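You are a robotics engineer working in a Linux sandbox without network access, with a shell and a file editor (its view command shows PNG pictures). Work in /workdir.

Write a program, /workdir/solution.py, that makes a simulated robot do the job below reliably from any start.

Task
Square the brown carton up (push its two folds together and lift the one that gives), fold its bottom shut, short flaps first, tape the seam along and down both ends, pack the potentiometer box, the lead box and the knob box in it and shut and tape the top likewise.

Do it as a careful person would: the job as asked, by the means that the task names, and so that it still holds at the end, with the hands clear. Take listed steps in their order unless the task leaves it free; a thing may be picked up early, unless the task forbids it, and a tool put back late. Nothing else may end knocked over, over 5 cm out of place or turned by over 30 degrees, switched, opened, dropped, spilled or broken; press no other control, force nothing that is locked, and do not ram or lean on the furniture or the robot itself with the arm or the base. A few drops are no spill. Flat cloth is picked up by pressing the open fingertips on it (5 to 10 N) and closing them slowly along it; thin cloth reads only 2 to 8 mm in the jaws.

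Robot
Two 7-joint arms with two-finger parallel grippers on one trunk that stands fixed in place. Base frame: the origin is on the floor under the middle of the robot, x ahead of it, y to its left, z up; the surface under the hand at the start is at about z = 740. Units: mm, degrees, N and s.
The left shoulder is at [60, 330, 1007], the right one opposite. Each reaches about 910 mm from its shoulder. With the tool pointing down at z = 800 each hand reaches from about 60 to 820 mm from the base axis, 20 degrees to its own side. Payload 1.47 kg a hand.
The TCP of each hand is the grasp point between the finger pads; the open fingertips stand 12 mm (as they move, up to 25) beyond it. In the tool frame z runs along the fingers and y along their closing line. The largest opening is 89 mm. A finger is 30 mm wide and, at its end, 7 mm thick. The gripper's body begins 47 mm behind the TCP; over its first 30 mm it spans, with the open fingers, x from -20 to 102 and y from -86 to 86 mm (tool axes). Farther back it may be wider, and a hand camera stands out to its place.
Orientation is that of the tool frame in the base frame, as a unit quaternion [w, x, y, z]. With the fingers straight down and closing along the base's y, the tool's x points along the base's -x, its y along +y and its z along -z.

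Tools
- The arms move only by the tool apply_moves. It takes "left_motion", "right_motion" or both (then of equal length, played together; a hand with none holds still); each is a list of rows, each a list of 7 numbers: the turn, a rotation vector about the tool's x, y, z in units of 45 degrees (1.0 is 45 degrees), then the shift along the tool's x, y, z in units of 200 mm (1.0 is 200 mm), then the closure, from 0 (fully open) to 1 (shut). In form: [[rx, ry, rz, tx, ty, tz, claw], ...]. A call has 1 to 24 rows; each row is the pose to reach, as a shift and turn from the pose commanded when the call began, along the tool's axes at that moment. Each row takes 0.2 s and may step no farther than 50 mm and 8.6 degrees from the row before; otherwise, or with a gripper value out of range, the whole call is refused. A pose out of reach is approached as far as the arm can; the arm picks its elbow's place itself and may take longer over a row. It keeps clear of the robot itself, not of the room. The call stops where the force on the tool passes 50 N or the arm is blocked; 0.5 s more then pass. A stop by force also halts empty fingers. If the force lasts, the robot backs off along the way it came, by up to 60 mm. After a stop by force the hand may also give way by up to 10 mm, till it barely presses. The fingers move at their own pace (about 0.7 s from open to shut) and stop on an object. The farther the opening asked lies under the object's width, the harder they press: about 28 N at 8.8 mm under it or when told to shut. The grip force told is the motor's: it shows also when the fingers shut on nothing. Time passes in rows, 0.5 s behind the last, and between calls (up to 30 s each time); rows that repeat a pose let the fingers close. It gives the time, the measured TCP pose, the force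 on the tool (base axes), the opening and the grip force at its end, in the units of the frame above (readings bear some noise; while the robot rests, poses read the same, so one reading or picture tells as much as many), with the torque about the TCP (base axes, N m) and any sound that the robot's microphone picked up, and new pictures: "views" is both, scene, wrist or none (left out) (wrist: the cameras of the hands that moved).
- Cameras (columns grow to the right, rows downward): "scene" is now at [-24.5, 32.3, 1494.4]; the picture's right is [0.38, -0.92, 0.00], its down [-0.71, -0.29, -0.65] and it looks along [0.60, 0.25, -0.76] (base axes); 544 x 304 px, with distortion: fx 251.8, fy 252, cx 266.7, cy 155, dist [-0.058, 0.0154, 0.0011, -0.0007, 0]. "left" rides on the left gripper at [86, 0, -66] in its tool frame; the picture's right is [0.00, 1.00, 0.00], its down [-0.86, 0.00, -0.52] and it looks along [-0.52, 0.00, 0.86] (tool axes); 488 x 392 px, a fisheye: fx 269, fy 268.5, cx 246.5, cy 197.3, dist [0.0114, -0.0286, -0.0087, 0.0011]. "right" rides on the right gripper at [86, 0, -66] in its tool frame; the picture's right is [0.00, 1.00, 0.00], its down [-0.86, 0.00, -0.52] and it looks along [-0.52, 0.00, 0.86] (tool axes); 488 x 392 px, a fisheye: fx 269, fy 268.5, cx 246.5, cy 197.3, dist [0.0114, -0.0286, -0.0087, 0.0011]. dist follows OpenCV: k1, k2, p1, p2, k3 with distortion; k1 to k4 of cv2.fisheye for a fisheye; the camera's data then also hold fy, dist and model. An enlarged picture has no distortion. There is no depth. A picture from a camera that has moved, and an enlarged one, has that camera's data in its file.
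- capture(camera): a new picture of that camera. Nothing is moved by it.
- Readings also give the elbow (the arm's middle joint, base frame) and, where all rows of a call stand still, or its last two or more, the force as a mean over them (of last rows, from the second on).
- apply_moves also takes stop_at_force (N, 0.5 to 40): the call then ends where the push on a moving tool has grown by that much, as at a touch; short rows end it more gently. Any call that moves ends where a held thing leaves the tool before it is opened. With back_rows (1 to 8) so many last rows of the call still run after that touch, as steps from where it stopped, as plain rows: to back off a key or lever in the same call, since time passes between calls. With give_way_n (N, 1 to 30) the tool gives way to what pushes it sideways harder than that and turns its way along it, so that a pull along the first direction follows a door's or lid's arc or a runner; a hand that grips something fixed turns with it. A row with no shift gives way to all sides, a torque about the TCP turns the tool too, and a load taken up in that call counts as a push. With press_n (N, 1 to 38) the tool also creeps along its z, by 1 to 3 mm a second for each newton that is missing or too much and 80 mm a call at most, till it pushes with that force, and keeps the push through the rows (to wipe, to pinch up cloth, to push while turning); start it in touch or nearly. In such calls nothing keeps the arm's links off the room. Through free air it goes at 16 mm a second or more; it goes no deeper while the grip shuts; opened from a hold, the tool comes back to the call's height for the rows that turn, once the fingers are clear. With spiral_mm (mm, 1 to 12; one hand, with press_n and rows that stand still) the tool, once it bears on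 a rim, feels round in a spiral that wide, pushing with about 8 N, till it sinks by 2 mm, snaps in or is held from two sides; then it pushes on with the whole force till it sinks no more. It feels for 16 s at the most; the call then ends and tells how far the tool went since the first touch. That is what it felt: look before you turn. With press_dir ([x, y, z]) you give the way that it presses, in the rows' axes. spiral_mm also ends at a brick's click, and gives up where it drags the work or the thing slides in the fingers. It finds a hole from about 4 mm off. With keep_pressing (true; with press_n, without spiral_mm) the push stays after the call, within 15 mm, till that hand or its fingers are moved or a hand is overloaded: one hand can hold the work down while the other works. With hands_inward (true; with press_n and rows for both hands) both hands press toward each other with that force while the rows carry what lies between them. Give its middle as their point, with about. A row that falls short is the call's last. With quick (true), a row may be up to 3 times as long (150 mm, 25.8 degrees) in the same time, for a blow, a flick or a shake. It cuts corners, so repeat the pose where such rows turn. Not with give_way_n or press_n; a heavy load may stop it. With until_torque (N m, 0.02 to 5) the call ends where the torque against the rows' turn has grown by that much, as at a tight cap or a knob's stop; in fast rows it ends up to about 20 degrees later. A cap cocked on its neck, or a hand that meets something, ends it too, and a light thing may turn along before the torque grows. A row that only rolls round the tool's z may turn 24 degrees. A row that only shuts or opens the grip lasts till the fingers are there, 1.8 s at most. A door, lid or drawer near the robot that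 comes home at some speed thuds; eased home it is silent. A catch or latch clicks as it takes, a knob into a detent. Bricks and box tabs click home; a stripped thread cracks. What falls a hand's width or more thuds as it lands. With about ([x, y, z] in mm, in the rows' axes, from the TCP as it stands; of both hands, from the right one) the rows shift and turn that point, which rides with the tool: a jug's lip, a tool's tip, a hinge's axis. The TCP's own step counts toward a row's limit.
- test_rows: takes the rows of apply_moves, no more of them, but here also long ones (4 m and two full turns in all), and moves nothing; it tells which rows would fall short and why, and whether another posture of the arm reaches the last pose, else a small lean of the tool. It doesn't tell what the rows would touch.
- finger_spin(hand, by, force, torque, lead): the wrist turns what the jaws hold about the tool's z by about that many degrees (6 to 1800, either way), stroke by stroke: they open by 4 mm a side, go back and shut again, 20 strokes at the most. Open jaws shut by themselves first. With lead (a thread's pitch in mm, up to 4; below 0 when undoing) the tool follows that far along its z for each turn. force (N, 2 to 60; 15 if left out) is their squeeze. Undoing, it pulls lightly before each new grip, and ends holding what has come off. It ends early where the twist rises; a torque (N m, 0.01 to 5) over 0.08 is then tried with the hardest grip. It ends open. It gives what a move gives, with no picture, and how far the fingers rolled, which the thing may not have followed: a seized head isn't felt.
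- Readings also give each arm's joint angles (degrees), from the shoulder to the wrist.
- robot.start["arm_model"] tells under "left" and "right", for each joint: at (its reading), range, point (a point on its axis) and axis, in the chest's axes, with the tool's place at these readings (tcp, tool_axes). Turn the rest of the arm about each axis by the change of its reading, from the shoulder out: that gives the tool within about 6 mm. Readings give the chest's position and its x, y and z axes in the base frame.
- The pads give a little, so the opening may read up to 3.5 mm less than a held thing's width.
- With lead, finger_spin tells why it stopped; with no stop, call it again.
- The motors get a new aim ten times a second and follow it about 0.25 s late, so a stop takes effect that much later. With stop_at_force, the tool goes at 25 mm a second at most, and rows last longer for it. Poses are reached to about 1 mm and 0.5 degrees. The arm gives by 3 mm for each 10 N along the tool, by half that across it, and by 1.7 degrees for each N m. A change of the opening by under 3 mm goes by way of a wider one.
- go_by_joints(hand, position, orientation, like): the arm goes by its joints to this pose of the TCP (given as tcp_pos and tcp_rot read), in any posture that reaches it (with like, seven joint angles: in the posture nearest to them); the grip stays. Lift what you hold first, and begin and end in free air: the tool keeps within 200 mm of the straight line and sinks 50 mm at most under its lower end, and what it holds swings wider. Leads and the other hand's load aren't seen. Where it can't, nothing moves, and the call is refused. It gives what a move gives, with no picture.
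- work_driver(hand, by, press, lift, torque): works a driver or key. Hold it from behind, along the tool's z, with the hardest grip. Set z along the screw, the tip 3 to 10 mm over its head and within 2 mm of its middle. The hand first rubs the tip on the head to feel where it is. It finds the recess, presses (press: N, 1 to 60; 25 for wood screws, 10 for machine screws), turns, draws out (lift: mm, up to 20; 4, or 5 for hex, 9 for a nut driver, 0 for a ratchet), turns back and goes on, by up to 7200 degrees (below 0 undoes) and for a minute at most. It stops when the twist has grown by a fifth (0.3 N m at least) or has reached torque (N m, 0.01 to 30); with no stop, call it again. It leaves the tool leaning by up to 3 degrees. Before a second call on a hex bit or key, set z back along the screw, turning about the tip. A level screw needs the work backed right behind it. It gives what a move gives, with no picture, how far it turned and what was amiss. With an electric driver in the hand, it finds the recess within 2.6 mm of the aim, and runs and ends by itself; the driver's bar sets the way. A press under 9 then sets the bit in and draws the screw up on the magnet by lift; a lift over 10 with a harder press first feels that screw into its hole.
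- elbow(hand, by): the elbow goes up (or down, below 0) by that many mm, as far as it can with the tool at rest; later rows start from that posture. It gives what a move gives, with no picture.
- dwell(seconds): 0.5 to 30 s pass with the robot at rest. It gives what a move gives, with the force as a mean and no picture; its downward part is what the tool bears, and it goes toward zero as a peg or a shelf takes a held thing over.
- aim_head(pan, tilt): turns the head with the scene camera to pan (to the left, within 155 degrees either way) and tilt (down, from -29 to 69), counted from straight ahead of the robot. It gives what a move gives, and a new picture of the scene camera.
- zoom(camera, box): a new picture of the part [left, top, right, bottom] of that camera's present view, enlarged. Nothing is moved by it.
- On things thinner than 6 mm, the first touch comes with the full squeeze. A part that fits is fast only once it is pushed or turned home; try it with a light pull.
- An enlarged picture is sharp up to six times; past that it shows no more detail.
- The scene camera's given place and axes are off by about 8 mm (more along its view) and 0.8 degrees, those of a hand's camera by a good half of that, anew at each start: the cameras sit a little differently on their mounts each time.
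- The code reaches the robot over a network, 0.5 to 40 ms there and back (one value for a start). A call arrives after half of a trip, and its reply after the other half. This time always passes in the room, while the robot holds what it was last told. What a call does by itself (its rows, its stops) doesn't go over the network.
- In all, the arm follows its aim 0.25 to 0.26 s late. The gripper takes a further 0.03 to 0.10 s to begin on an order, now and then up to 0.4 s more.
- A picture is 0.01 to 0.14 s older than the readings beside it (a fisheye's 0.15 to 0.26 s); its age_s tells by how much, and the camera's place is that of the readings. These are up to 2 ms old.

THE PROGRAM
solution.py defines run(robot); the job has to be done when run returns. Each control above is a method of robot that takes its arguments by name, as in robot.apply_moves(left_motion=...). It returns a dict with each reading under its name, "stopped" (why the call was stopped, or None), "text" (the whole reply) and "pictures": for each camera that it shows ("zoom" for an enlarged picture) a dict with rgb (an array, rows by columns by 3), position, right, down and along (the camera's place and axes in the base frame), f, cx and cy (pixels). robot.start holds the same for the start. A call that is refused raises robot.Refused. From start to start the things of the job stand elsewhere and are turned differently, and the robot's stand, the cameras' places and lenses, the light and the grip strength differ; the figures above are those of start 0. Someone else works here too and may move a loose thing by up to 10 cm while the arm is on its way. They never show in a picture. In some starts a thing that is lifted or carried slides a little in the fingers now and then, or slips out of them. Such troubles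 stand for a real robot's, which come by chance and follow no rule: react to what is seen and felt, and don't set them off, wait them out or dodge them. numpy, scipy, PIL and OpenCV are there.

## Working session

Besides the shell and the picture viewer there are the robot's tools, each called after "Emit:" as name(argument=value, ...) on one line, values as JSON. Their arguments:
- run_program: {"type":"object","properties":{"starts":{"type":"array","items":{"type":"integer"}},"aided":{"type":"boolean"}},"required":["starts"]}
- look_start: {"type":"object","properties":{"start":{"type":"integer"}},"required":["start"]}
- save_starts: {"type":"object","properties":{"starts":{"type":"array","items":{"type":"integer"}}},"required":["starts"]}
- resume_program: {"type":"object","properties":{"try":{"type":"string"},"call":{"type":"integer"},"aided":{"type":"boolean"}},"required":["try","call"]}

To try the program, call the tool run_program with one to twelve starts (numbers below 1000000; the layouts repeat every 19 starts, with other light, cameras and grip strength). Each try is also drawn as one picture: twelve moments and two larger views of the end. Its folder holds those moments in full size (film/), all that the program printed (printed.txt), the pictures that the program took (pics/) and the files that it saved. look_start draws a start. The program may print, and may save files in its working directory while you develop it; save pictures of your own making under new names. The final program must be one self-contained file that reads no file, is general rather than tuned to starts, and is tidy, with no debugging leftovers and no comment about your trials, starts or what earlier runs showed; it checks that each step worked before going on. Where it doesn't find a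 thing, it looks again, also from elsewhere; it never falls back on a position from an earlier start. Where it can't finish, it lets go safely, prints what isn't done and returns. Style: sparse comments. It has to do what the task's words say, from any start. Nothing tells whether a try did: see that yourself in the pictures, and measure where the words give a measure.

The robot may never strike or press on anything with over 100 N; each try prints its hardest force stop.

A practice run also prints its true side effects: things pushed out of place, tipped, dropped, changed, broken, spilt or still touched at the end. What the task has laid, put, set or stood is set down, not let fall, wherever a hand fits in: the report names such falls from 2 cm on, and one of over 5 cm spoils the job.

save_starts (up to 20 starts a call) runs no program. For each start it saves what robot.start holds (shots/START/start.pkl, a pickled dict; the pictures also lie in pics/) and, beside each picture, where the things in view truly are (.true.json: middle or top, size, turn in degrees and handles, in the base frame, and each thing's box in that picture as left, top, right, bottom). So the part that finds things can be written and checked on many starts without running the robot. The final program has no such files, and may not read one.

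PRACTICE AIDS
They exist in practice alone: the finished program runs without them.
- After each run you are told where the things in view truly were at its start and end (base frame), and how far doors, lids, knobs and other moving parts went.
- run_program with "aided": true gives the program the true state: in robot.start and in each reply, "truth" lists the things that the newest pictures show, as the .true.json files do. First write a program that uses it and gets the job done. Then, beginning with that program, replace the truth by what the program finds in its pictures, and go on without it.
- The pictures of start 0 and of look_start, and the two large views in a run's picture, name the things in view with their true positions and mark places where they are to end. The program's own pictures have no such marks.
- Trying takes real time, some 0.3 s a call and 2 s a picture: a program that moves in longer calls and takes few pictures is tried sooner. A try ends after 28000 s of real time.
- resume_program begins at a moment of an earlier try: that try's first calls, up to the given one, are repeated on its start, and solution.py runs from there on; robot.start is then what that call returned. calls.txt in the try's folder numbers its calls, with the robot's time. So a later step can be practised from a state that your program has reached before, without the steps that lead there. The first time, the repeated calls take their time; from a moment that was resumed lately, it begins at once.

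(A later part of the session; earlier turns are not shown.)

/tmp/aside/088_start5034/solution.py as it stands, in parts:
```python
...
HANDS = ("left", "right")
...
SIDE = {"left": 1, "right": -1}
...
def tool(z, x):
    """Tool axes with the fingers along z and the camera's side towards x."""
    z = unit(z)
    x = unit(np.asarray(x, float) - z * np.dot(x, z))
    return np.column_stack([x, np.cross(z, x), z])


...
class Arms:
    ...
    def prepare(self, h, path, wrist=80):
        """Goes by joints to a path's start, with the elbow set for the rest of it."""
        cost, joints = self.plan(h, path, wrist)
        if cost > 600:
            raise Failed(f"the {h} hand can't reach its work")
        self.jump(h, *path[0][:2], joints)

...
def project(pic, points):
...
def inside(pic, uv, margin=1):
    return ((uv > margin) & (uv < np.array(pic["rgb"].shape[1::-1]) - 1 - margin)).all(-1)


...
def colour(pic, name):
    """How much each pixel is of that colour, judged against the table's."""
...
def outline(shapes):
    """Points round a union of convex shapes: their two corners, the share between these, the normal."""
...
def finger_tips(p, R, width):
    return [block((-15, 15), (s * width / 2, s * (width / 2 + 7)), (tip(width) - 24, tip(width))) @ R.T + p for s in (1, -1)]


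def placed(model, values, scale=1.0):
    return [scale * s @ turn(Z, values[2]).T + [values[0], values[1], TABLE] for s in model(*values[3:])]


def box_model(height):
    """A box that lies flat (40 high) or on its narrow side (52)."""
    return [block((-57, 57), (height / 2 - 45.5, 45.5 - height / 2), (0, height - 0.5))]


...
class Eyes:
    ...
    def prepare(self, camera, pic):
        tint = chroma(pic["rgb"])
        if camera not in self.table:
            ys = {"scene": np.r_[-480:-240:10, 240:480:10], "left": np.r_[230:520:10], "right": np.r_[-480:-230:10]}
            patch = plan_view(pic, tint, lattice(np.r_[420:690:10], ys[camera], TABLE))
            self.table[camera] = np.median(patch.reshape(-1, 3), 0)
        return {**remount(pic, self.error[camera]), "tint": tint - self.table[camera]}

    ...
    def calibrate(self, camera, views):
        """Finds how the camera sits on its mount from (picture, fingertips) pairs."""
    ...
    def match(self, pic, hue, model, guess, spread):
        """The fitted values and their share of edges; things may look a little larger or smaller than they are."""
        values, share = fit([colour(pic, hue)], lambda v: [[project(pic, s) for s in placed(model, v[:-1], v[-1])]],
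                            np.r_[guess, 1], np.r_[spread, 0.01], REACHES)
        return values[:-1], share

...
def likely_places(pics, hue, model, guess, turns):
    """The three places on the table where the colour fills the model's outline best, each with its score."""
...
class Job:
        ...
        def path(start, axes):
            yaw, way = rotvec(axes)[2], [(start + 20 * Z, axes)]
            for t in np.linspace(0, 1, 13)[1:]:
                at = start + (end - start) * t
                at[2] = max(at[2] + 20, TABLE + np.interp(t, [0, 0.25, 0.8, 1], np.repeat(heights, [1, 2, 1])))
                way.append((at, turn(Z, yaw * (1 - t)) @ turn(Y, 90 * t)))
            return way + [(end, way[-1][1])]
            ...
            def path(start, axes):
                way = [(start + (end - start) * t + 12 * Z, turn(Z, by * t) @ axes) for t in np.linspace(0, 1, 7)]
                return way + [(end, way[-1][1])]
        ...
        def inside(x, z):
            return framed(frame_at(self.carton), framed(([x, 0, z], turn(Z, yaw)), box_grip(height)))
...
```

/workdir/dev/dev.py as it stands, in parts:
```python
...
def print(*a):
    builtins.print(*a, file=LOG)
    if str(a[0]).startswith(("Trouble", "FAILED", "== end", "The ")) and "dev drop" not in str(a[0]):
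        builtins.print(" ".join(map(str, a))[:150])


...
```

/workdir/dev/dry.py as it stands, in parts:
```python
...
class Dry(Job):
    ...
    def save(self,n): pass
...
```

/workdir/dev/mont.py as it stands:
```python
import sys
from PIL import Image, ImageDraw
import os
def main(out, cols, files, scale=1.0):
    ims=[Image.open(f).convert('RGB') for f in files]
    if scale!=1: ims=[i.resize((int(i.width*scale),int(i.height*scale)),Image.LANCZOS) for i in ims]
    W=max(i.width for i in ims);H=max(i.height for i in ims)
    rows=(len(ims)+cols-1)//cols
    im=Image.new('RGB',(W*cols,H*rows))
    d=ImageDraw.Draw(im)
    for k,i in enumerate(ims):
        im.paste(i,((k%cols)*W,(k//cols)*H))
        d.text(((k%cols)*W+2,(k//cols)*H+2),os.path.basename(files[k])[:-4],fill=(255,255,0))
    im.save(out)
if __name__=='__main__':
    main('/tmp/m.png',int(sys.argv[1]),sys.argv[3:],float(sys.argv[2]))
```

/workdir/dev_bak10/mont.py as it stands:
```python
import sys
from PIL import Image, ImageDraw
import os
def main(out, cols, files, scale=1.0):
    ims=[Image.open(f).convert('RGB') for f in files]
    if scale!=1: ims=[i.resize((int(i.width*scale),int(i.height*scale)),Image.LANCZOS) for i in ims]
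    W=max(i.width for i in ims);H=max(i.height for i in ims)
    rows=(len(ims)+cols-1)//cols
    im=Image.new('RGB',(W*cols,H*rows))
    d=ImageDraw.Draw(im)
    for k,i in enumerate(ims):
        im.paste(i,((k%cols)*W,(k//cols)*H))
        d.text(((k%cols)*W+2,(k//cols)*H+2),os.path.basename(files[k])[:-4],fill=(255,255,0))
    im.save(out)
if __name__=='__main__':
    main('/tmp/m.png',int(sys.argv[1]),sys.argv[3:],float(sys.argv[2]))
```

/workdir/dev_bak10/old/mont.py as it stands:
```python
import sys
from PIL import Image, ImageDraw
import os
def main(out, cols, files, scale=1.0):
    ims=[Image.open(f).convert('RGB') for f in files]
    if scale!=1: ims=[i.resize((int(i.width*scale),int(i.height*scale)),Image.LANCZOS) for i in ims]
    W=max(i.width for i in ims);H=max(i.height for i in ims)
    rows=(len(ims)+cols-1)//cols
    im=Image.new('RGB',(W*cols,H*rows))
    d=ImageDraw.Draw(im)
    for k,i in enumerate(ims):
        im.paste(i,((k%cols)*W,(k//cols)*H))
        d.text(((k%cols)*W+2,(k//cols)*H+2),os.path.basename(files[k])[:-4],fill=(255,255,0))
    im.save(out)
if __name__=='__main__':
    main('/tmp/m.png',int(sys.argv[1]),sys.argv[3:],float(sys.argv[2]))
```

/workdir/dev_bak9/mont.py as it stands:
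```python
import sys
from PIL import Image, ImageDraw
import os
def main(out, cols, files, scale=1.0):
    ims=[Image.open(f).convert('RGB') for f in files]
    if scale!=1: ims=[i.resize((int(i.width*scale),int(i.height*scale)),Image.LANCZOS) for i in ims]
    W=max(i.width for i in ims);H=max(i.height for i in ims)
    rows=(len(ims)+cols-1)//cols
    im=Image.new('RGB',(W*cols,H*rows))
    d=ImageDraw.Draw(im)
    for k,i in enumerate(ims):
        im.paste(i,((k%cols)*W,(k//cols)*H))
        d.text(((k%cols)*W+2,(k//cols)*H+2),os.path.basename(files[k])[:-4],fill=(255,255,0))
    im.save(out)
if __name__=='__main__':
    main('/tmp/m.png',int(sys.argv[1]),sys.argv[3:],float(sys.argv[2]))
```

```bash
cd /workdir && P=runs/088_start433/pics; python3 dev/mont.py 4 0.65 $P/346_scene.png $P/347_zoom.png $P/349_zoom.png $P/350_left.png $P/355_scene.png $P/356_zoom.png $P/357_left.png $P/358_left.png $P/359_zoom.png $P/361_zoom.png $P/366_left.png $P/367_zoom.png; cp /tmp/m.png /tmp/m1.png; ls runs/088_start5034/pics | grep png | sort -n | awk -F_ '$1>=190 && $1<=260' | tr '\n' ' '; sed -n 430,603p solution.py
```

```text
191_zoom.png 194_zoom.png 205_zoom.png 206_scene.png 207_right.png 208_right.png 209_right.png 210_zoom.png 211_zoom.png 223_zoom.png 224_scene.png 225_right.png 226_right.png 227_right.png 228_zoom.png 229_zoom.png 240_zoom.png 241_scene.png 242_right.png 243_right.png 244_right.png 245_zoom.png 246_zoom.png 257_zoom.png 258_scene.png 259_right.png 260_right.png             w = 0.2 * strength / (1 + ((miss - J @ change) / (0.25 * reach)) ** 2) ** 2
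            change = np.linalg.solve(J.T * w @ J + np.eye(len(x)), J.T * w @ miss - (x - expected) / spread)
        x += change * spread
    held = strength * (abs(miss - J @ change) < 2.5)
    facing = (np.vstack(normals) @ drum(0, 0, 1, (0,))[:15, :2].T) ** 4
    return x, float((held @ facing / (facing.sum(0) + 3)).min())


def block(x, y, z):
    return np.array([[a, b, c] for a in x for b in y for c in z], float)


def drum(x, y, radius, z):
    t = np.radians(np.arange(0, 360, 12))
    return np.array([[x + radius * math.cos(a), y + radius * math.sin(a), c] for a in t for c in z])


def finger_tips(p, R, width):
    return [block((-15, 15), (s * width / 2, s * (width / 2 + 7)), (tip(width) - 24, tip(width))) @ R.T + p for s in (1, -1)]


def placed(model, values, scale=1.0):
    return [scale * s @ turn(Z, values[2]).T + [values[0], values[1], TABLE] for s in model(*values[3:])]


def box_model(height):
    """A box that lies flat (40 high) or on its narrow side (52)."""
    return [block((-57, 57), (height / 2 - 45.5, 45.5 - height / 2), (0, height - 0.5))]


def upright_box_model():
    return [block((-26, 26), (-20, 20), (0, 114))]


def gun_model():
    return [drum(35.5, 9, 53, (5, 54)), block((-152, -26), (-28, -6), (16, 42))]


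def upset_gun_model():
    """The gun with its plate on top, which hides half of the roll."""
    roll = drum(35.5, -9, 53, (5, 54))
    return [roll[roll[:, 1] < -14], block((-152, -38), (6, 28), (16, 42))]


def edgewise_gun_model(side, pitch):
    """The gun on its edge, with its hub to the left (side 1) or right and its nose dipped by pitch."""
    parts = [(s - 29 * Z) @ (turn(Y, pitch) @ turn(X, -90 * side)).T for s in gun_model() + [drum(141.8, -51.5, 12, (4, 54))]]
    return lambda: [s - np.vstack(parts)[:, 2].min() * Z for s in parts]


def rise(angle):
    """Direction of a short wall of the lying carton, which rises from flat by angle."""
    return math.sin(math.radians(angle)) * Z - math.cos(math.radians(angle)) * Y


def flat_model():
    return [block((-49, 49), (-185, 185), (0, 10)), block((-125, 125), (-180, 180), (0, 10))]


def carton_plates(skew, upper=(0, 0, 0, 0), lower=(0, 0, 0, 0)):
    """The carton about its middle, its seam along x; the near, far, left and right flaps are folded in by these angles."""
    across, plates = turn(Z, skew) @ Y, []
    walls = (-110 * X, across, 75, 47), (110 * X, -across, 75, 47), (75 * across, X, 110, 51), (-75 * across, -X, 110, 51)
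    for (middle, along, half, hinge), *angles in zip(walls, upper, lower):
        out = np.cross(Z, along)
        plates.append(block((-half - 1, half + 1), (0, 3.5), (-hinge, hinge)) @ [along, out, Z] + middle)
        for s, a in zip((1, -1), np.radians(angles)):
            up = s * math.cos(a) * Z - math.sin(a) * out
            flap = block((3 - half, half - 3), (-1.75, 1.75), (0, 75.5)) @ [along, np.cross(up, along), up]
            plates.append(flap + middle + 1.75 * out + s * hinge * Z)
    return plates


def tube_model(angle):
    """The opened carton about the long wall that it lies on; angle is that of its short walls."""
    return [p @ [Y, Z, X] + 75 * rise(angle) + 3.5 * Z for p in carton_plates(90 - angle)]


def standing_model(middle):
    """The carton with its walls' middle at that height, by its skew and its upper flaps' angles."""
    lower = [0 if middle > 100 else 90] * 4
    return lambda skew, *upper: [p + middle * Z for p in carton_plates(skew, upper, lower)]


def lying_model():
    """The carton on a short wall, its open end towards the robot."""
    return [p @ [Z, Y, -X] + 113.5 * Z for p in carton_plates(0, lower=[90] * 4)]


REACHES = (24, 16, 10, 6, 4, 3, 3)
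SURE = {"brown": 0.45, "gun": 0.45, "red": 0.6, "blue": 0.45, "yellow": 0.5}
BOXES = {"potentiometer box": "blue", "lead box": "red", "knob box": "yellow"}


class Eyes:
    def __init__(self, arms):
        self.arms = arms
        self.error = {camera: np.zeros(6) for camera in ("scene", *HANDS)}
        self.table, self.whole, self.camera = {}, {}, "scene"

    def prepare(self, camera, pic):
        tint = chroma(pic["rgb"])
        if camera not in self.table:
            ys = {"scene": np.r_[-480:-240:10, 240:480:10], "left": np.r_[230:520:10], "right": np.r_[-480:-230:10]}
            patch = plan_view(pic, tint, lattice(np.r_[420:690:10], ys[camera], TABLE))
            self.table[camera] = np.median(patch.reshape(-1, 3), 0)
        return {**remount(pic, self.error[camera]), "tint": tint - self.table[camera]}

    def look(self, camera="scene"):
        self.whole[camera] = self.prepare(camera, self.arms.call("capture", camera=camera)["pictures"][camera])
        return self.whole[camera]

    def close_up(self, solids, margin, camera="scene"):
        """An enlarged picture that holds the solids, with about margin (mm) round them."""
        whole = self.whole[camera] if camera == "scene" else self.look(camera)
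        points = np.vstack(solids)
        uv = project(whole, np.vstack([points + margin * d for d in (X, Y, -X, -Y)]))
        size = np.array(whole["rgb"].shape[1::-1])
        half = size * np.clip((np.ptp(uv, axis=0) / size).max(), 0.17, 0.98) / 2
        middle = np.clip((uv.min(0) + uv.max(0)) / 2, half, size - half)
        box = [int(v) for v in np.r_[middle - half, middle + half]]
        return self.prepare(camera, self.arms.call("zoom", camera=camera, box=box)["pictures"]["zoom"])

    def tips(self, h):
        return finger_tips(*self.arms.pose(h), self.arms.width(h))

    def calibrate(self, camera, views):
        """Finds how the camera sits on its mount from (picture, fingertips) pairs."""
        masks = [colour(pic, "dark") for pic, _ in views]
        starts, spread = np.zeros((1, 6)), np.array([0.8, 0.8, 0.8, 8, 8, 12]) * (1 if camera == "scene" else 0.55)

        def draw(error):
            return [[project(remount(pic, error), s) for s in tips] for pic, tips in views]
        if camera == "scene":
            starts = np.array([[0, 0, roll, 0, 0, along] for roll in (-1, 1) for along in (-18.0, 0, 18)])
            for start in starts:
                shift = np.median([best_shift(mask, shapes, 70) / pic["f"] for mask, shapes, (pic, _) in zip(masks, draw(start), views)], 0)
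                start[:2] = np.degrees([shift[1], -shift[0]])
        error, share = max((fit(masks, draw, np.zeros(6), spread, (20, 14, 10, 6, 4, 3, 3), start) for start in starts), key=lambda f: f[1])
        if share > 0.35:
            self.error[camera] = self.error[camera] + error
        return share > 0.35

    def match(self, pic, hue, model, guess, spread):
        """The fitted values and their share of edges; things may look a little larger or smaller than they are."""
        values, share = fit([colour(pic, hue)], lambda v: [[project(pic, s) for s in placed(model, v[:-1], v[-1])]],
                            np.r_[guess, 1], np.r_[spread, 0.01], REACHES)
        return values[:-1], share

    def measure(self, hue, model, guess, spread=(), camera="scene"):
        pic, self.camera = self.close_up(placed(model, guess), 30, camera), camera
        return self.match(pic, hue, model, guess, np.r_[60, 60, 30, spread])

    def find(self, hue, model, guess, spread=(), turns=range(-40, 41, 10), known=True, cameras=("scene", *HANDS)):
        """The values (x, y, yaw and the model's own) of a thing on the table, or None."""
        guess = np.array(guess, float)
        for camera in cameras:
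            if known and camera == cameras[0]:
                values, share = self.measure(hue, model, guess, spread, camera)
                if share > SURE[hue] + 0.1:
                    return values
            for start, _ in likely_places([self.look(camera)], hue, model, guess, turns):
                values, share = self.measure(hue, model, start, spread, camera)
                if share > 0.15 and np.abs(values - start)[:2].max() > 12:
                    values, share = self.measure(hue, model, values, spread, camera)
                if share > SURE[hue]:
                    return values
        return None


def shows(pic, hue, point):
    return sample(colour(pic, hue), project(pic, point + 6 * drum(0, 0, 1, (0,)))[None]).mean() > 0.3
```

View /tmp/m1.png

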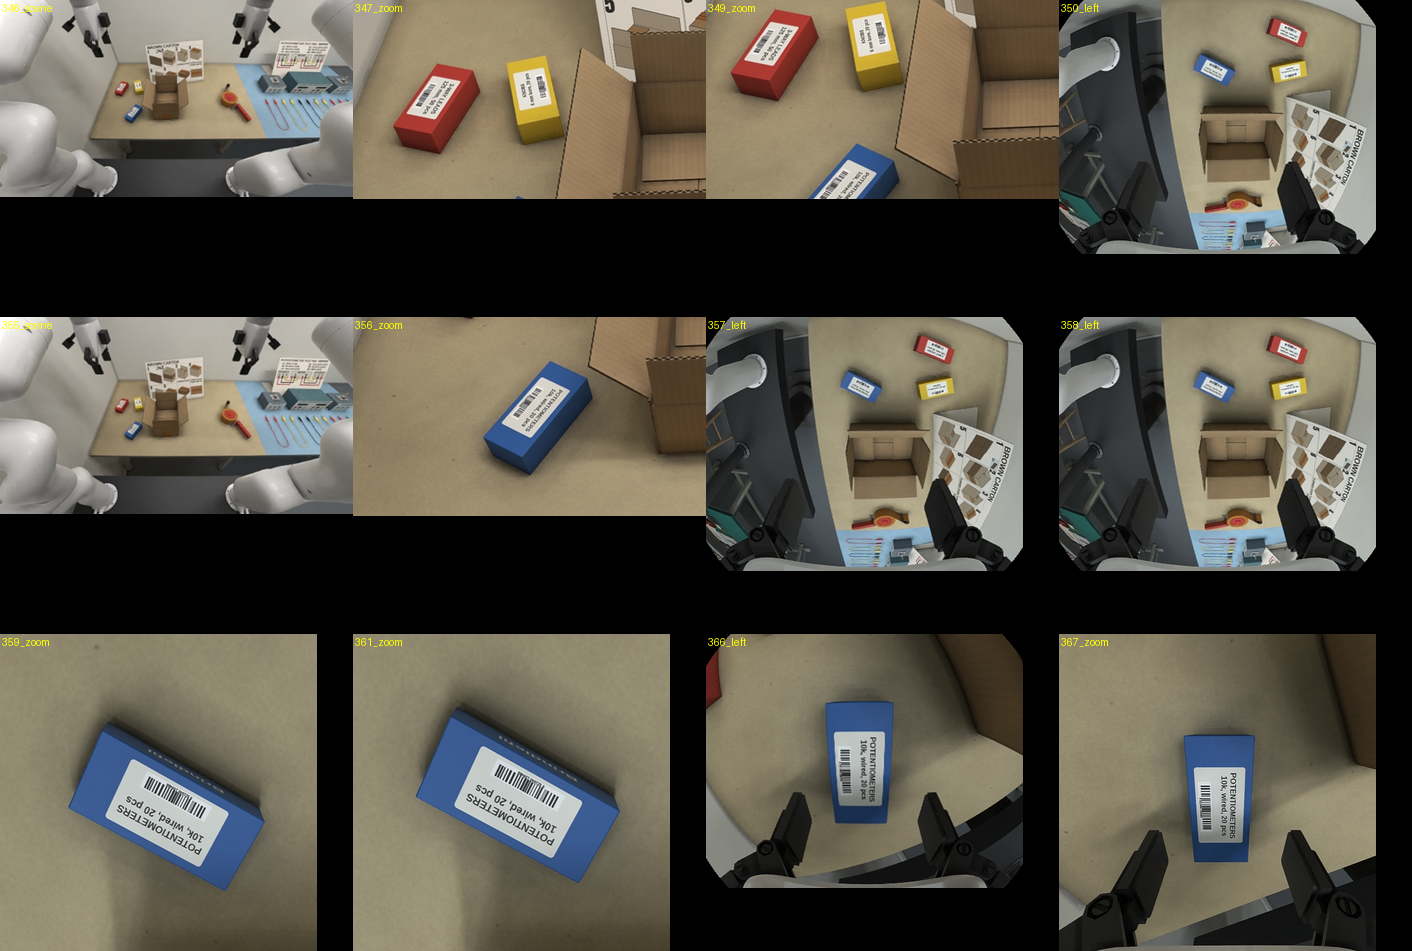

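```bash
cd /workdir && ls dev; ls runs/088_start433/pics | grep png | sort -n | head -30 | tr '\n' ' '; cat runs/088_start433/pics/356_zoom.json; echo; cat runs/088_start433/pics/357_left.json; echo; sed -n 640,860p solution.py
```

```text
core.py
dbg.py
dev.py
dry.py
e1.py
e2.py
e_flaps.py
ed.py
exp_square.py
eyes.py
final.py
job.py
job2.py
job3.py
kin.py
last.sh
mk.sh
mont.py
off.py
old
plan.py
run.py
see.py
x.py
000_left.png 000_right.png 000_scene.png 006_scene.png 007_scene.png 008_left.png 009_right.png 014_zoom.png 015_zoom.png 017_zoom.png 018_zoom.png 021_left.png 022_right.png 026_scene.png 027_zoom.png 028_scene.png 029_zoom.png 030_scene.png 031_zoom.png 032_zoom.png 033_scene.png 038_zoom.png 049_zoom.png 050_scene.png 055_zoom.png 068_zoom.png 073_zoom.png 091_zoom.png 092_zoom.png 097_zoom.png {"position": [-17.9, 0.1, 1487.9], "right": [0.001, -1.0, 0.0], "down": [-0.7886, -0.0008, -0.6148], "along": [0.6148, 0.0006, -0.7886], "f": 1220.7, "cx": 641.1, "cy": 36.1, "age_s": 0.032}
{"position": [448.9, 355.8, 1285.6], "right": [1.0, 0.0006, 0.0019], "down": [-0.0005, -0.8559, 0.5172], "along": [0.002, -0.5172, -0.8559], "f": 269.0, "cx": 246.5, "cy": 197.3, "fy": 268.5, "dist": [0.0114, -0.0286, -0.0087, 0.0011], "model": "fisheye", "age_s": 0.197}
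        self.grid = lattice(np.r_[100:1000:4], np.r_[-640:640:4], TABLE)
        a, b, light = np.moveaxis(plan_view(pic, pic["tint"], self.grid), 2, 0)
        free = ((a > -0.06) & (a < 0.22) & (b > -0.085) & (b < 0.26) & (light > -1.3)).astype(np.uint8)
        free = cv2.morphologyEx(free, cv2.MORPH_CLOSE, np.ones((3, 3)))
        areas = cv2.connectedComponents(cv2.morphologyEx(free, cv2.MORPH_OPEN, np.ones((7, 7))))[1]
        table = np.isin(areas, areas[115:]) & (areas > 0)
        front = int(np.percentile(table[:, 90:230].argmax(0), 75))
        self.wall = max(self.grid[0, -1, 1] - 4 * np.median(table[front + 8:165, ::-1].argmax(1)), WALL + 25)
        self.edge, free[:front + 3] = self.grid[front, 0, 0], 1
        for s in placed(lambda: gun_model() + [block((60, 155), (-64, -15), (0,))], gun):
            cv2.fillConvexPoly(free, cv2.convexHull(np.round((s - self.grid[0, 0])[:, 1::-1] / 4).astype(np.int32)), 0)
        self.gap = 4 * (cv2.distanceTransform(free, cv2.DIST_L2, 5) - cv2.distanceTransform(1 - free, cv2.DIST_L2, 5))

    def crowding(self, points, poses, margin):
        """For each pose (x, y, yaw), how deep the points come within margin of other things."""
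        c, s = np.cos(np.radians(poses[:, 2:])), np.sin(np.radians(poses[:, 2:]))
        x = poses[:, :1] + c * points[:, 0] - s * points[:, 1] - self.grid[0, 0, 0]
        y = poses[:, 1:2] + s * points[:, 0] + c * points[:, 1] - self.grid[0, 0, 1]
        return np.maximum(margin - sample(self.gap, np.dstack([y, x]) / 4).min(1), 0)

    def work_place(self):
        needs = np.vstack([patch(-135, 135, -140, 140), patch(135, 180, -40, 40)])
        poses = lattice(np.r_[490:526:5], np.r_[25:46:5], 0).reshape(-1, 3)
        cost = (4 * self.crowding(needs, poses, 5) + 4 * np.maximum(self.edge + 135 - poses[:, 0], 0)
                + 0.7 * self.crowding(patch(-60, 60, -140, 140), poses, 55) + np.hypot(poses[:, 0] - 515, poses[:, 1] - 35))
        return poses[cost.argmin(), :2]

    def squaring_way(self, now, place):
        """The poses to slide the flat carton through, if any, so that the fingers fit in beside both of its folds."""
        card = patch(-127, 127, -183, 183)
        fingers = np.vstack([patch(-52, 52, 190, 228), patch(-52, 52, -228, -190)])
        slides = lattice(np.r_[-160:121:10], np.r_[-80:81:8], 0).reshape(-1, 3)
        poses = np.vstack([now + slides - [0, 0, now[2] * share] for share in (0, 0.25, 0.5, 0.75, 1)] + [now])
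        bends = np.array([now + (poses - now) * share for share in (0.5, X, Y + Z)])
        swept = np.array([np.max([self.crowding(card, p, 0) for p in ((now + bend) / 2, bend, (bend + poses) / 2)], 0) for bend in bends])
        overhang = np.maximum(self.edge + 130 - poses[:, 0], 0)
        cost = (6 * self.crowding(fingers, poses, 8) + 0.3 * self.crowding(fingers, poses, 35) + 4 * self.crowding(card, poses, 4)
                + 4 * swept.min(0) + 0.3 * overhang + 6 * np.maximum(overhang - 70, 0) + 2 * np.maximum(abs(poses[:, 2]) - 10, 0)
                + np.maximum(abs(poses[:, 0] - place[0] + 25) - 55, 0) + 0.08 * np.linalg.norm(poses - now, axis=1))
        k = cost.argmin()
        return [bends[swept[:, k].argmin(), k], poses[k]] if cost[k] < cost[-1] - 12 else []


def patch(x0, x1, y0, y1):
    return lattice(np.linspace(x0, x1, 2 + int(x1 - x0) // 16), np.linspace(y0, y1, 2 + int(y1 - y0) // 16), 0).reshape(-1, 3)


def side_grip(point, n, d, width=60, lean=26):
    """Pose that lays the edges of both fingertips on a wall with outward normal n, coming along d."""
    R = tool(math.cos(math.radians(lean)) * d - math.sin(math.radians(lean)) * n, n)
    return point - R @ [-15, 0, tip(width)], R, closure(width)


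def leaning(side, out, along=np.zeros(3)):
    """Fingers down with the camera towards side, the hand leaning that way by out degrees."""
    return tool(-Z - math.tan(math.radians(out)) * side - along, side)


def on_flap(hinge, n, angle, r, R, off=0.0):
    """Pose of a shut hand whose tip bears, from the side n, on a flap that is folded away by angle."""
    a = math.radians(angle)
    e, m = math.cos(a) * Z - math.sin(a) * n, math.sin(a) * Z + math.cos(a) * n
    return hinge + r * e + (off + 1.75 + np.abs(m @ R) @ [15, 7, 0]) * m - tip(0) * R[:, 2], R, 1.0


def long_flap(angle, splay=None, up=0.0):
    """Both hands on the long flaps; with splay, clear of flaps that stand out by that angle."""
    off = 0.0 if splay is None else 76 * math.sin(math.radians(splay)) + 18
    up += 0.0 if splay is None else 76 * math.cos(math.radians(splay)) - 92
    r = np.interp(angle, [-12, 0, 60, 90], [56, 68, 52, 46])
    return {h: on_flap(77 * s * Y + (51 + up) * Z, s * Y, angle, r, leaning(s * Y, 27), off) for h, s in SIDE.items()}


def on_tips(point, R, width):
    """Pose with the middle between the fingertips over point and their lowest edge at its height."""
    return point + (np.abs(R[2]) @ [15, width / 2 + 7, 0]) * Z - tip(width) * R[:, 2], R, closure(width)


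def box_grip(height):
    return np.array([-10, 0, height + 2.0]), leaning(X, -10)


def gap_to_boxes(points, boxes):
    """How far the points stay off the boxes that lie at these poses, seen from above."""
    return min(((np.abs((points - origin) @ axes)[:, :2] - [57, 26]).max(1).min() for origin, axes in map(frame_at, boxes)), default=np.inf)


def rolling_at(roller, phi):
    """The gun's frame with its roller there and its handle raised by phi from pointing at the robot."""
    axes = turn(Y, phi) @ np.column_stack([X, Z, -Y])
    return roller - axes @ ROLLER, axes


def give(phi):
    """How far the held gun's roller yields to a force, in mm a newton."""
    axes = rolling_at(ROLLER, phi)[1]
    return axes @ np.diag([0.4, 2.2, 0]) @ axes.T


def moved(waypoint, by):
    return (waypoint[0] + by, *waypoint[1:])


def drawn_back(waypoint, mm):
    return moved(waypoint, -mm * waypoint[1][:, 2])


def beside(pose, y):
    return np.r_[framed(frame_at(pose), (y * Y,))[0][:2], pose[2]]


def both(*poses):
    return {h: [pose[h] for pose in poses] for h in HANDS}


def alike(a, b, within):
    return max(abs(a[0] - b[0]), abs(a[1] - b[1]), 2 * abs(wrapped(a[2] - b[2]))) < within


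OUTWARD = {h: tool(-Z, s * Y) for h, s in SIDE.items()}
READY = {h: np.array([450, 270 * s, 1220.0]) for h, s in SIDE.items()}
ON_FLAPS, ON_END, ON_BOTTOM = 126.0, 113.7, 53.0
TAIL = 6
HAND = np.vstack([block((77, 108), (-13, 13), (-66,)), block((-15, 15), (-84, 84), (-60,)), block((-54,), (-15, 15), (-100,))])
WRIST = block((-45, 45), (-50, 50), (-150, -250))
ROLLER, BLADE = np.array([141.8, -51.5, 29]), np.array([129.3, -24.8, 29])
# the gun's frame in the hand's: held aslant, its handle's end bears on the gripper and can't sink
GRIP = leaning(X, -48).T @ [55, 17, -29] + 6 * Z, leaning(X, -48).T
ON_SHOW = rolling_at(np.array([500, -230, 900]), 80)
GUN_WAY = [(np.array([540, -330, 850.0]), tool(X - 0.7 * Z, X)), (np.array([520, -330, 1010.0]), tool(-Z, X)),
           (np.array([500, -300, 1030.0]), tool(-Z, -Y))]
GUN_POSES = [(gun_model, 0), (upset_gun_model, 0), (edgewise_gun_model(1, -21), 1), (edgewise_gun_model(1, 50), 1), (edgewise_gun_model(-1, -7), -1)]
ALL_ROUND = range(-180, 180, 10)


class Job:
    def __init__(self, robot):
        self.arms = Arms(robot)
        self.eyes = Eyes(self.arms)
        self.carton = self.shape = self.place = self.clearing = self.gun = self.held = self.shown = self.box = None
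        self.proud = self.astray = self.laid = False
        self.edge, self.wall = 0.0, WALL
        self.opening, self.skew, self.middle, self.flaps = 3.0, 0.0, ON_FLAPS, np.zeros(4)

    def attempt(self, step, *args, tries=3):
        for n in range(tries):
            try:
                if n:
                    self.withdraw()
                return step(*args)
            except Failed as error:
                trouble = error
                print(f"Trouble: {trouble}")
        self.withdraw()
        raise trouble

    def withdraw(self):
        """Takes both hands clear of the work, and sets down what they hold."""
        A = self.arms
        if self.held is not None and A.width("right") < 15:
            self.release_gun()
        try:
            A.back_out(*HANDS, stop_at_force=30)
        except Failed:
            A.shift(40 * Z, *HANDS, mm=5, stop_at_force=15, loosely=True)
        if self.box is not None and 30 < A.width("left") < 56:
            self.put_box()
        if self.held is not None and A.width("right") < 30:
            self.stand_back("left")
            self.put_gun()
        self.box = self.held = self.shown = None
        self.stand_back()

    def stand_back(self, *hands):
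        A = self.arms
        hands = [h for h in hands or HANDS if np.linalg.norm(A.pos(h) - READY[h]) > 20]
        if hands:
            A.forget(*hands)
            apart = max(180 - np.linalg.norm((A.pos("left") - A.pos("right"))[:2]), 0) * Y
            A.move(**{h: [(A.cmd[h][0] + np.clip(HIGH - A.cmd[h][0][2], 0, 40) * Z + SIDE[h] * apart / 5,),
                          (*overhead(moved(A.cmd[h], SIDE[h] * apart)), 0.0)] for h in hands}, loosely=True)
        for h in hands[::-1]:
            A.jump_upright(h, READY[h], OUTWARD[h], 135 if h == "left" else 15)

    def see(self, what, hue, model, guess, spread=(), **kw):
        values = self.eyes.find(hue, model, guess, spread, **kw)
        if values is None:
            raise Failed(f"the {what} can't be seen as expected")
        return values

    def see_carton(self, model, angles=(), spread=(), **kw):
        """Measures the carton's place and the model's angles, and gives these."""
        values = self.see("carton", "brown", model, np.r_[self.carton, angles], spread, **kw)
        self.carton, self.shape = values[:3], model(*values[3:])
        return values[3:]

    def see_standing(self, spread=5):
        """Measures the standing carton and its near, far, left and right upper flaps' angles."""
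        self.carton[2] = wrapped(self.carton[2], 180)
        values = self.see_carton(standing_model(self.middle), np.r_[self.skew, self.flaps], np.r_[3, np.ones(4) * spread])
        self.skew, self.flaps = values[0], values[1:]

    def unmoved(self, hue, model, pose, cameras):
        for camera in cameras:
            values, share = self.eyes.measure(hue, model, pose, camera=camera)
            if share > 0.25 and alike(values, pose, 6 if camera == "scene" else 10):
                return True
        return False

    def approach(self, paths, height=0.0):
        """Takes the hands to the second waypoints of paths by the carton, anew if it is moved meanwhile; gives its frame."""
        A, steady = self.arms, False
        for _ in range(4):
            before, F = self.carton, frame_at(self.carton, height)
            for h, path in paths.items():
                A.prepare(h, from_above([framed(F, w) for w in path]))
            A.hover(frame=F, **{h: path[:2] for h, path in paths.items()})
            if steady or self.unmoved("brown", lambda: self.shape, before, ("scene", *paths)):
                return F
            A.move(frame=F, **{h: path[:1] for h, path in paths.items()})
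            self.stand_back(*paths)
```

```bash
cd /workdir && cat dev/off.py; cat dev/dry.py | head -80; sed -n 860,915p solution.py; cat dev/mk.sh dev/final.py
```

```text
exec(open('/workdir/dev/core.py').read()); exec(open('/workdir/dev/kin.py').read()); exec(open('/workdir/dev/see.py').read()); exec(open('/workdir/dev/eyes.py').read()); exec(open('/workdir/dev/dbg.py').read())
import json,glob,pickle
from PIL import Image
def load(path):
    d=json.load(open(path[:-4]+'.json'))
    d={k:(np.array(v) if isinstance(v,list) else v) for k,v in d.items()}
    d['rgb']=np.array(Image.open(path).convert('RGB'))
    return d
def ortho(pic,o,a,b,ra,rb,s):
    us=np.arange(ra[0],ra[1],1/s); vs=np.arange(rb[1],rb[0],-1/s)
    P=o+us[None,:,None]*a+vs[:,None,None]*b
    uv=project(pic,P.reshape(-1,3)).reshape(len(vs),len(us),2).astype(np.float32)
    im=cv2.remap(pic['rgb'],uv[...,0],uv[...,1],cv2.INTER_CUBIC)
    return im
def grid(im,ra,rb,s,step=10):
    im=im.copy(); g=im.copy()
    for u in range(int(np.ceil(ra[0]/step))*step,int(ra[1]),step):
        x=int((u-ra[0])*s); cv2.line(g,(x,0),(x,im.shape[0]),(0,255,255),1)
        if u%(2*step)==0: cv2.putText(im,str(u),(x,12),0,0.4,(0,0,255),1);cv2.putText(g,str(u),(x,12),0,0.4,(0,0,255),1)
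    for v in range(int(np.ceil(rb[0]/step))*step,int(rb[1]),step):
        y=int((rb[1]-v)*s); cv2.line(g,(0,y),(im.shape[1],y),(0,255,255),1)
        if v%(2*step)==0: cv2.putText(im,str(v),(0,y),0,0.4,(0,0,255),1);cv2.putText(g,str(v),(0,y),0,0.4,(0,0,255),1)
    return cv2.addWeighted(im,0.75,g,0.25,0)
def ray(pic,u,v):
    return unit(pic['along']+pic['right']*(u-pic['cx'])/pic['f']+pic['down']*(v-pic['cy'])/pic['f'])
def tri(obs):
    Am=np.zeros((3,3));bb=np.zeros(3)
    for pic,u,v in obs:
        d=ray(pic,u,v);M=np.eye(3)-np.outer(d,d);Am+=M;bb+=M@pic['position']
    return np.linalg.solve(Am,bb)

def overlay(pic,solids,im=None,col=(0,255,0)):
    im=(pic['rgb'] if im is None else im).copy()
    sh=[project(pic,s) for s in solids]; i,j,t,n=outline(sh); c=np.vstack(sh)
    for p in (1-t)*c[i]+t*c[j]:
        if inside(pic,p): im[int(round(p[1])),int(round(p[0]))]=col
    return im
def grey(m): return np.dstack([(m*255).astype(np.uint8)]*3)
def sheet(ims,cols,scale=1):
    H=max(i.shape[0] for i in ims);W=max(i.shape[1] for i in ims);rows=-(-len(ims)//cols)
    o=np.zeros((rows*H,cols*W,3),np.uint8)
    for k,i in enumerate(ims): o[k//cols*H:k//cols*H+i.shape[0],k%cols*W:k%cols*W+i.shape[1]]=i
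    Image.fromarray(o).resize((int(o.shape[1]*scale),int(o.shape[0]*scale)),Image.LANCZOS).save('/tmp/m.png')
import base64,zlib
def eyes_of(run,name='end'):
    d=pickle.loads(zlib.decompress(base64.b64decode(open('/workdir/runs/%s/state_%s.txt'%(run,name)).read())))
    E=Eyes(None); E.__dict__.update(d['eyes']); return E
def shot(run,n,E,camera='scene'):
    f=[f for f in sorted(glob.glob('/workdir/runs/%s/pics/%03d_*.png'%(run,n)))][0]
    return E.prepare(camera,load(f))
import sys,pickle,glob,json
src=''.join(open('/workdir/dev/%s.py'%n).read() for n in ('core','kin','see','eyes','job','job2','job3','run'))
exec(src)
np.set_printoptions(precision=0,suppress=True,linewidth=170)
st=pickle.load(open('/workdir/shots/%s/start.pkl'%(sys.argv[1] if len(sys.argv)>1 else 17),'rb'))
KK={h:Chain(st,h) for h in HANDS}
def links(h,q):
    p,R,pts,ax=KK[h].forward(q); top=p-247*R[:,2]
    return [(pts[0],pts[2],62),(pts[2],pts[3],58),(pts[3],pts[4],58),(pts[4],top,52),(top,p-100*R[:,2],42),(p-60*R[:,2],p+10*R[:,2],18),(p+R@[92,0,-83],p+R@[40,0,-150],20),(p+R@[0,-55,-60],p+R@[0,55,-60],18),(p+R@[-42,0,-90],p+R@[-42,0,-110],13)]
def segd(a,b,c,d):
    t=np.linspace(0,1,7)[:,None]
    return np.linalg.norm((a+(b-a)*t)[:,None]-(c+(d-c)*t)[None],axis=2).min()
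VERBOSE=len(sys.argv)>3
class Fake:
    Refused=RuntimeError
    def __init__(s):
        s.q={h:np.array(st[h+'_joint angles'],float) for h in HANDS}; s.w={h:89. for h in HANDS}; s.t=0; s.calls=0; s.reset(); s.start={**st,**s.reply()}; s.thing=22
    def reset(s): s.stat=dict(wall=0,lim={h:99 for h in HANDS},miss=0,gap=999,mast=999,low=9999,step=0,sink=9999,j4=0,bend={h:999 for h in HANDS})
    def reply(s):
        r=dict(clock=s.t,stopped=None,text='heard: rip snap',pictures={}); s.calls+=1
        for h in HANDS:
            p,R,_,_=KK[h].forward(s.q[h])
            r.update({h+'_tcp_pos':p,h+'_tcp_rot':to_quat(R),h+'_width':s.w[h],h+'_joint angles':s.q[h].copy(),h+'_wrist_force':np.array([0,30.*SIDE[h],10])})
        return r
    def check(s,hs,jump=False):
        S=s.stat
        for h in hs:
            q=s.q[h];K=KK[h];p,R,pts,ax=K.forward(q)
            if h=='left': S['wall']=max(S['wall'],pts[3,1]+100*abs(ax[3,1])+55,pts[4,1]+80,(HAND@R.T+p)[:,1].max())
            m=np.minimum(q-K.lo,K.hi-q)
            if m.min()<S['lim'][h]%100: S['lim'][h]=int(m.min())+100*(m.argmin()+1)
            S['mast']=min(S['mast'],*[np.hypot(*(pts[3]+(pts[4]-pts[3])*t)[:2]) for t in (0,.3,.6,1)])
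            S['bend'][h]=min(S['bend'][h],round(q[3])); S['j4']=max(S['j4'],q[3]); S['low']=min(S['low'],pts[4,2],pts[3,2])
            if jump: S['sink']=min(S['sink'],p[2])
        S['gap']=min(S['gap'],*[segd(a,b,c,d)-r-t for a,b,r in links('left',s.q['left'])[2:] for c,d,t in links('right',s.q['right'])[2:]]) if np.linalg.norm(KK['left'].forward(s.q['left'])[0]-KK['right'].forward(s.q['right'])[0])<420 else S['gap']
    def apply_moves(s,**kw):
        hs=[h for h in HANDS if h+'_motion' in kw]; P={h:KK[h].forward(s.q[h])[:2] for h in hs}
        n=len(kw[hs[0]+'_motion']); assert n<=24
        for i in range(n):
            for h in hs:
                r=np.array(kw[h+'_motion'][i]); p=P[h][0]+P[h][1]@r[3:6]*200; R=P[h][1]@Rot.from_rotvec(r[:3]*45,degrees=True).as_matrix()
                prev=np.array(kw[h+'_motion'][i-1]) if i else np.zeros(7)
                assert np.linalg.norm(r[3:6]-prev[3:6])*200<=50 and np.linalg.norm(rotvec(Rot.from_rotvec(prev[:3]*45,degrees=True).as_matrix().T@Rot.from_rotvec(r[:3]*45,degrees=True).as_matrix()))<=8.6
                q,m=KK[h].inverse(p,R,s.q[h],8); s.stat['step']=max(s.stat['step'],np.abs(q-s.q[h]).max()); s.q[h]=q; s.stat['miss']=max(s.stat['miss'],m)
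                s.w[h]=max(89*(1-r[6]),{'left':51,'right':22}[h])
            if i%2==0 or i==n-1: s.check(hs)
        s.t+=0.2*n+0.5; s.flag('rows',hs)
        return s.reply()
    def go_by_joints(s,hand,position,orientation,like):
        q,m=KK[hand].inverse(np.array(position),from_quat(orientation),like); s.stat['miss']=max(s.stat['miss'],m); q0=s.q[hand]
        for t in np.linspace(0,1,13): s.q[hand]=q0+(q-q0)*t; s.check([hand],True)
        s.t+=3; s.flag('jump from %s'%q0,[hand])
        return s.reply()
    def flag(s,tag,hs):
        S=s.stat; now=dict(wall=S['wall']>468 and round(S['wall']),miss=S['miss']>3 and round(S['miss']),gap=S['gap']<15 and round(S['gap']),mast=S['mast']<135 and round(S['mast']),step=S['step']>30 and round(S['step']))
        new={k:v for k,v in now.items() if v and v!=S.get('_'+k)}
        for k,v in new.items(): S['_'+k]=v
        if new and VERBOSE:
            import traceback
            print('     ',new,tag,[f.name for f in traceback.extract_stack() if f.filename=='<string>' and f.name not in ('call','play','move','hover','jump','jump_upright','prepare')][-2:],*['%s %s %s'%(h[0],KK[h].forward(s.q[h])[0],s.q[h]) for h in hs])
    def dwell(s,seconds): s.t+=seconds; return s.reply()
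    def aim_head(s,**k): return s.reply()
def note(*a): pass
state=snap=note_tape=note_grip=note_roll=where=peep=note
class Dry(Job):
    def see(self,what,hue,model,guess,spread=(),**kw):
        return np.r_[self.things.get(what,guess),40][:len(guess)]
    def unmoved(self,*a): return True
    def save(self,n): pass
    def check_grip(self): pass
    def attempt(self,step,*a,tries=3): return step(*a)
    def shows_inside(self,hue):
        self.seen=not getattr(self,'seen',True); return self.seen
    def tape(self): self.lay_tape()
    def shows_tape(self,*a): return True
    def see_gun(self): return self.things.get('tape gun',self.gun),gun_model,0
_plan=Chain.plan
def plan2(self,poses,wrist=80):
    c,q=_plan(self,poses,wrist)
    if VERBOSE and c>70:
            self.stand_back(*paths)
            self.see_carton(lambda: self.shape)
            steady = alike(before, self.carton, 5)
        raise Failed("the carton doesn't stay in its place")

    def survey(self):
        A, E = self.arms, self.eyes
        A.jump_upright("right", READY["right"], OUTWARD["right"], 15)
        # unless it is over already, the left elbow swings over with the hand well inward, clear of the wall
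        for first in (135,) if A.joints("left")[0] > 45 else (-45, 135):
            A.jump_upright("left", np.array([420, 90, 1150.0]), OUTWARD["left"], first)
        self.stand_back()
        A.call("aim_head", pan=0, tilt=52)
        for camera in ("scene", *HANDS):
            E.look(camera)
        for shift in (0, 50, -40):
            spots = {"left": ([440, 130, 890], [400, 75, 1000]), "right": ([420, -250, 880], [380, -75, 1000])}
            shown = {h: [(p + shift * X, tool([0.3, -s, -0.9], [0.7, s, 0]), 0.0) for p in spots[h]] for h, s in SIDE.items()}
            for h in HANDS:
                A.prepare(h, from_above(shown[h]))
            views = []
            for k in range(2):
                A.move(**{h: [shown[h][k]] * 3 for h in HANDS})
                views += [(E.close_up(E.tips(h), 40), E.tips(h)) for h in HANDS]
            A.move(**{h: [(np.array([500, 190 * s, 980.0]), OUTWARD[h])] * 3 for h, s in SIDE.items()})
            for h in HANDS:
                E.calibrate(h, [(E.look(h), E.tips(h))])
            self.stand_back()
            if E.calibrate("scene", views):
                break
        else:
            raise Failed("the head's camera doesn't show the fingers")
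        self.carton = (480, 0, 0)
        self.see_carton(flat_model, turns=range(-80, 91, 5), known=False)
        self.carton = beside(self.carton, 76)
        self.gun = self.see("tape gun", "gun", gun_model, (520, -350, 0), turns=ALL_ROUND, known=False)
        room = Room(E.look(), self.gun)
        self.place, self.clearing = room.work_place(), np.array([max(room.edge + 175, 550), -270, 0.0])
        self.edge, self.wall, A.chain["left"].wall = room.edge, room.wall, room.wall

    def make_room(self):
        """Slides the flat carton under the fingertips till there is room beside its folds."""
        A = self.arms
        for _ in range(2):
            way = Room(self.eyes.look(), self.gun).squaring_way(self.carton, self.place)
            if not way:
                return

            def over(height):
                return {h: on_tips([0, 125 * s, 11 + height], OUTWARD[h], 60) for h, s in SIDE.items()}
            F = self.approach(both(over(125), over(45)))
            A.move(frame=F, **both(over(5)), mm=12)
            depth = -1.5
            while depth < 9 and min(A.force(h)[2] for h in HANDS) < 5:
                depth += 1.5
                A.move(frame=F, **both(*[over(-depth)] * 3))
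#!/bin/bash
# mk.sh 'stage();stage()' [state file]   ('all' = whole job)
cd /workdir
ST="$1"; [ "$ST" = all ] && ST='attempt(job.survey);attempt(job.square);stand_up();shut(168);seal();turn_over();fill();shut(112);seal()'
cat dev/core.py dev/kin.py dev/see.py dev/eyes.py dev/job.py dev/job2.py dev/job3.py dev/run.py dev/dev.py $(ls dev/x.py 2>/dev/null) > solution.py
S=None; [ -n "$2" ] && S="\"$(cat $2)\""
printf '\n\ndef run(robot):\n    dev_run(robot, %s, %s)\n' "$(python3 -c "import sys;print(sys.argv[1].split(';'))" "$ST")" "$S" >> solution.py
python3 -m py_compile solution.py && python3 -m pyflakes solution.py 2>/dev/null | grep -v "redefinition of unused 'run'" | head
"""Builds the final solution.py from the dev files, without the dev-only calls."""
import re, ast, subprocess
DEV = r"(note|state|snap|note_grip|note_roll|note_tape|where|peep)\("
HEAD = '''"""Squares a flat carton up, folds and tapes its bottom, packs three boxes in it, and folds and tapes its top.

Things are found by fitting their outlines to colour edges in the pictures. Units: mm, degrees, N and s.
"""
'''
src = HEAD + "".join(open("/workdir/dev/%s.py" % n).read() for n in "core kin see eyes job job2 job3 run".split())
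out = []
for line in src.split("\n"):
    if re.match(r"\s+" + DEV, line):
        continue
    assert not re.search(r"[ ;]" + DEV, line), line
    out.append(line)
src = "\n".join(out)
ast.parse(src)
open("/workdir/solution.py", "w").write(src)
print(len(out), "lines;", subprocess.run("python3 -m pyflakes /workdir/solution.py", shell=True, capture_output=True, text=True))
```

```bash
cd /workdir && cat > /tmp/rep.py <<'EOF'
import sys,glob,json,os
exec(open('/workdir/solution.py').read())
from PIL import Image
np.set_printoptions(precision=2,suppress=True,linewidth=170)
def load(path):
    d=json.load(open(path[:-4]+'.json'))
    d={k:(np.array(v) if isinstance(v,list) else v) for k,v in d.items()}
    d['rgb']=np.array(Image.open(path).convert('RGB'))
    return d
def files(run):
    return sorted(glob.glob(f'/workdir/runs/{run}/pics/*.png'),key=lambda f:int(os.path.basename(f).split('_')[0]))
def get(run,n): return load([f for f in files(run) if int(os.path.basename(f).split('_')[0])==n][0])
CAM=np.array([[0,1,0],[-0.8559,0,-0.5172],[-0.5172,0,0.8559]]).T
def tool_of(pic):
    R=np.array([pic['right'],pic['down'],pic['along']]).T@CAM.T
    return pic['position']-R@[86,0,-66],R
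def eyes(run):
    fs=[f for f in files(run) if not os.path.basename(f).startswith('000')]
    E=Eyes(None)
    k=[i for i,f in enumerate(fs) if 'zoom' in f][0]
    for c,f in zip(('scene','left','right'),fs[k-3:k]): E.prepare(c,load(f))
    spots = {"left": ([440, 130, 890], [400, 75, 1000]), "right": ([420, -250, 880], [380, -75, 1000])}
    views=[]
    for j,(kk,h) in enumerate([(0,'left'),(0,'right'),(1,'left'),(1,'right')]):
        s=SIDE[h]; views.append((E.prepare('scene',load(fs[k+j])),finger_tips(np.array(spots[h][kk],float),tool([0.3,-s,-0.9],[0.7,s,0]),88.8)))
    for j,h in enumerate(HANDS):
        p=load(fs[k+4+j]); E.calibrate(h,[(E.prepare(h,p),finger_tips(*tool_of(p),88.8))])
    E.calibrate('scene',views)
    return E
def overlay(pic,solids,im=None,col=(0,255,0)):
    im=(pic['rgb'] if im is None else im).copy()
    sh=[project(pic,s) for s in solids]; i,j,t,n=outline(sh); c=np.vstack(sh)
    for p in (1-t)*c[i]+t*c[j]:
        if inside(pic,p): im[int(round(p[1])),int(round(p[0]))]=col
    return im
def grey(m): return np.dstack([(m*255).astype(np.uint8)]*3)
def sheet(ims,cols,scale=1):
    H=max(i.shape[0] for i in ims);W=max(i.shape[1] for i in ims);rows=-(-len(ims)//cols)
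    o=np.zeros((rows*H,cols*W,3),np.uint8)
    for k,i in enumerate(ims): o[k//cols*H:k//cols*H+i.shape[0],k%cols*W:k%cols*W+i.shape[1]]=i
    Image.fromarray(o).resize((int(o.shape[1]*scale),int(o.shape[0]*scale)),Image.LANCZOS).save('/tmp/m.png')
EOF
cat > /tmp/r1.py <<'EOF'
exec(open('/tmp/rep.py').read())
run='088_start433'; E=eyes(run); print(E.error,E.table)
ims=[]
for cam,w,z,hue in (('scene',355,356,'blue'),('left',357,359,'blue'),('scene',346,347,'yellow')):
    W=E.prepare(cam,get(run,w)); Zm=E.prepare(cam,get(run,z))
    for start,sc in likely_places([W],hue,box_model,np.array([500.,300,0,46]),range(-90,90,10)):
        v,s=E.match(Zm,hue,box_model,start,np.r_[60,60,30,5]); print(cam,start,sc,v,s)
        for hh in (40,52): print('   ',hh,*E.match(Zm,hue,lambda: box_model(hh),v[:3],np.r_[60,60,30]))
        ims+=[overlay(Zm,placed(box_model,v)),overlay(Zm,placed(box_model,v),grey(colour(Zm,hue)))]; break
sheet(ims,2)
EOF
time python3 /tmp/r1.py
```

```text
{'scene': array([ -0.23,   0.18,   0.34,   6.18,   0.51, -12.58]), 'left': array([ 0.02,  0.05,  0.03,  1.14, -0.76, -1.01]), 'right': array([0., 0., 0., 0., 0., 0.])} {'scene': array([0.11, 0.24, 5.05], dtype=float32), 'left': array([0.05, 0.2 , 5.02], dtype=float32), 'right': array([0.1 , 0.21, 5.22], dtype=float32)}
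scene [440. 240. -40.  46.] 0.3486543297767639 [439.43 242.06 -28.65  45.2 ] 0.32112884722544416
    40 [441.08 243.31 -28.51] 0.904211851833461
    52 [437.   240.72 -29.17] 0.16430298240045418
left [435. 250. -30.  46.] 0.3555834889411926 [435.91 245.36 -28.05  46.  ] 0.8688019089844548
    40 [437.12 246.7  -28.12] 0.48445271260352163
    52 [434.71 244.05 -28.15] 0.4763601461330109
scene [665. 250.  20.  46.] 0.2715941369533539 [672.34 248.73  16.26  40.48] 0.4523901685450631
    40 [672.17 248.71  16.38] 0.4523437762076886
    52 [672.29 248.64  10.44] 0.3132148757470806
real	0m1.646s
user	0m1.563s
sys	0m0.120s
```

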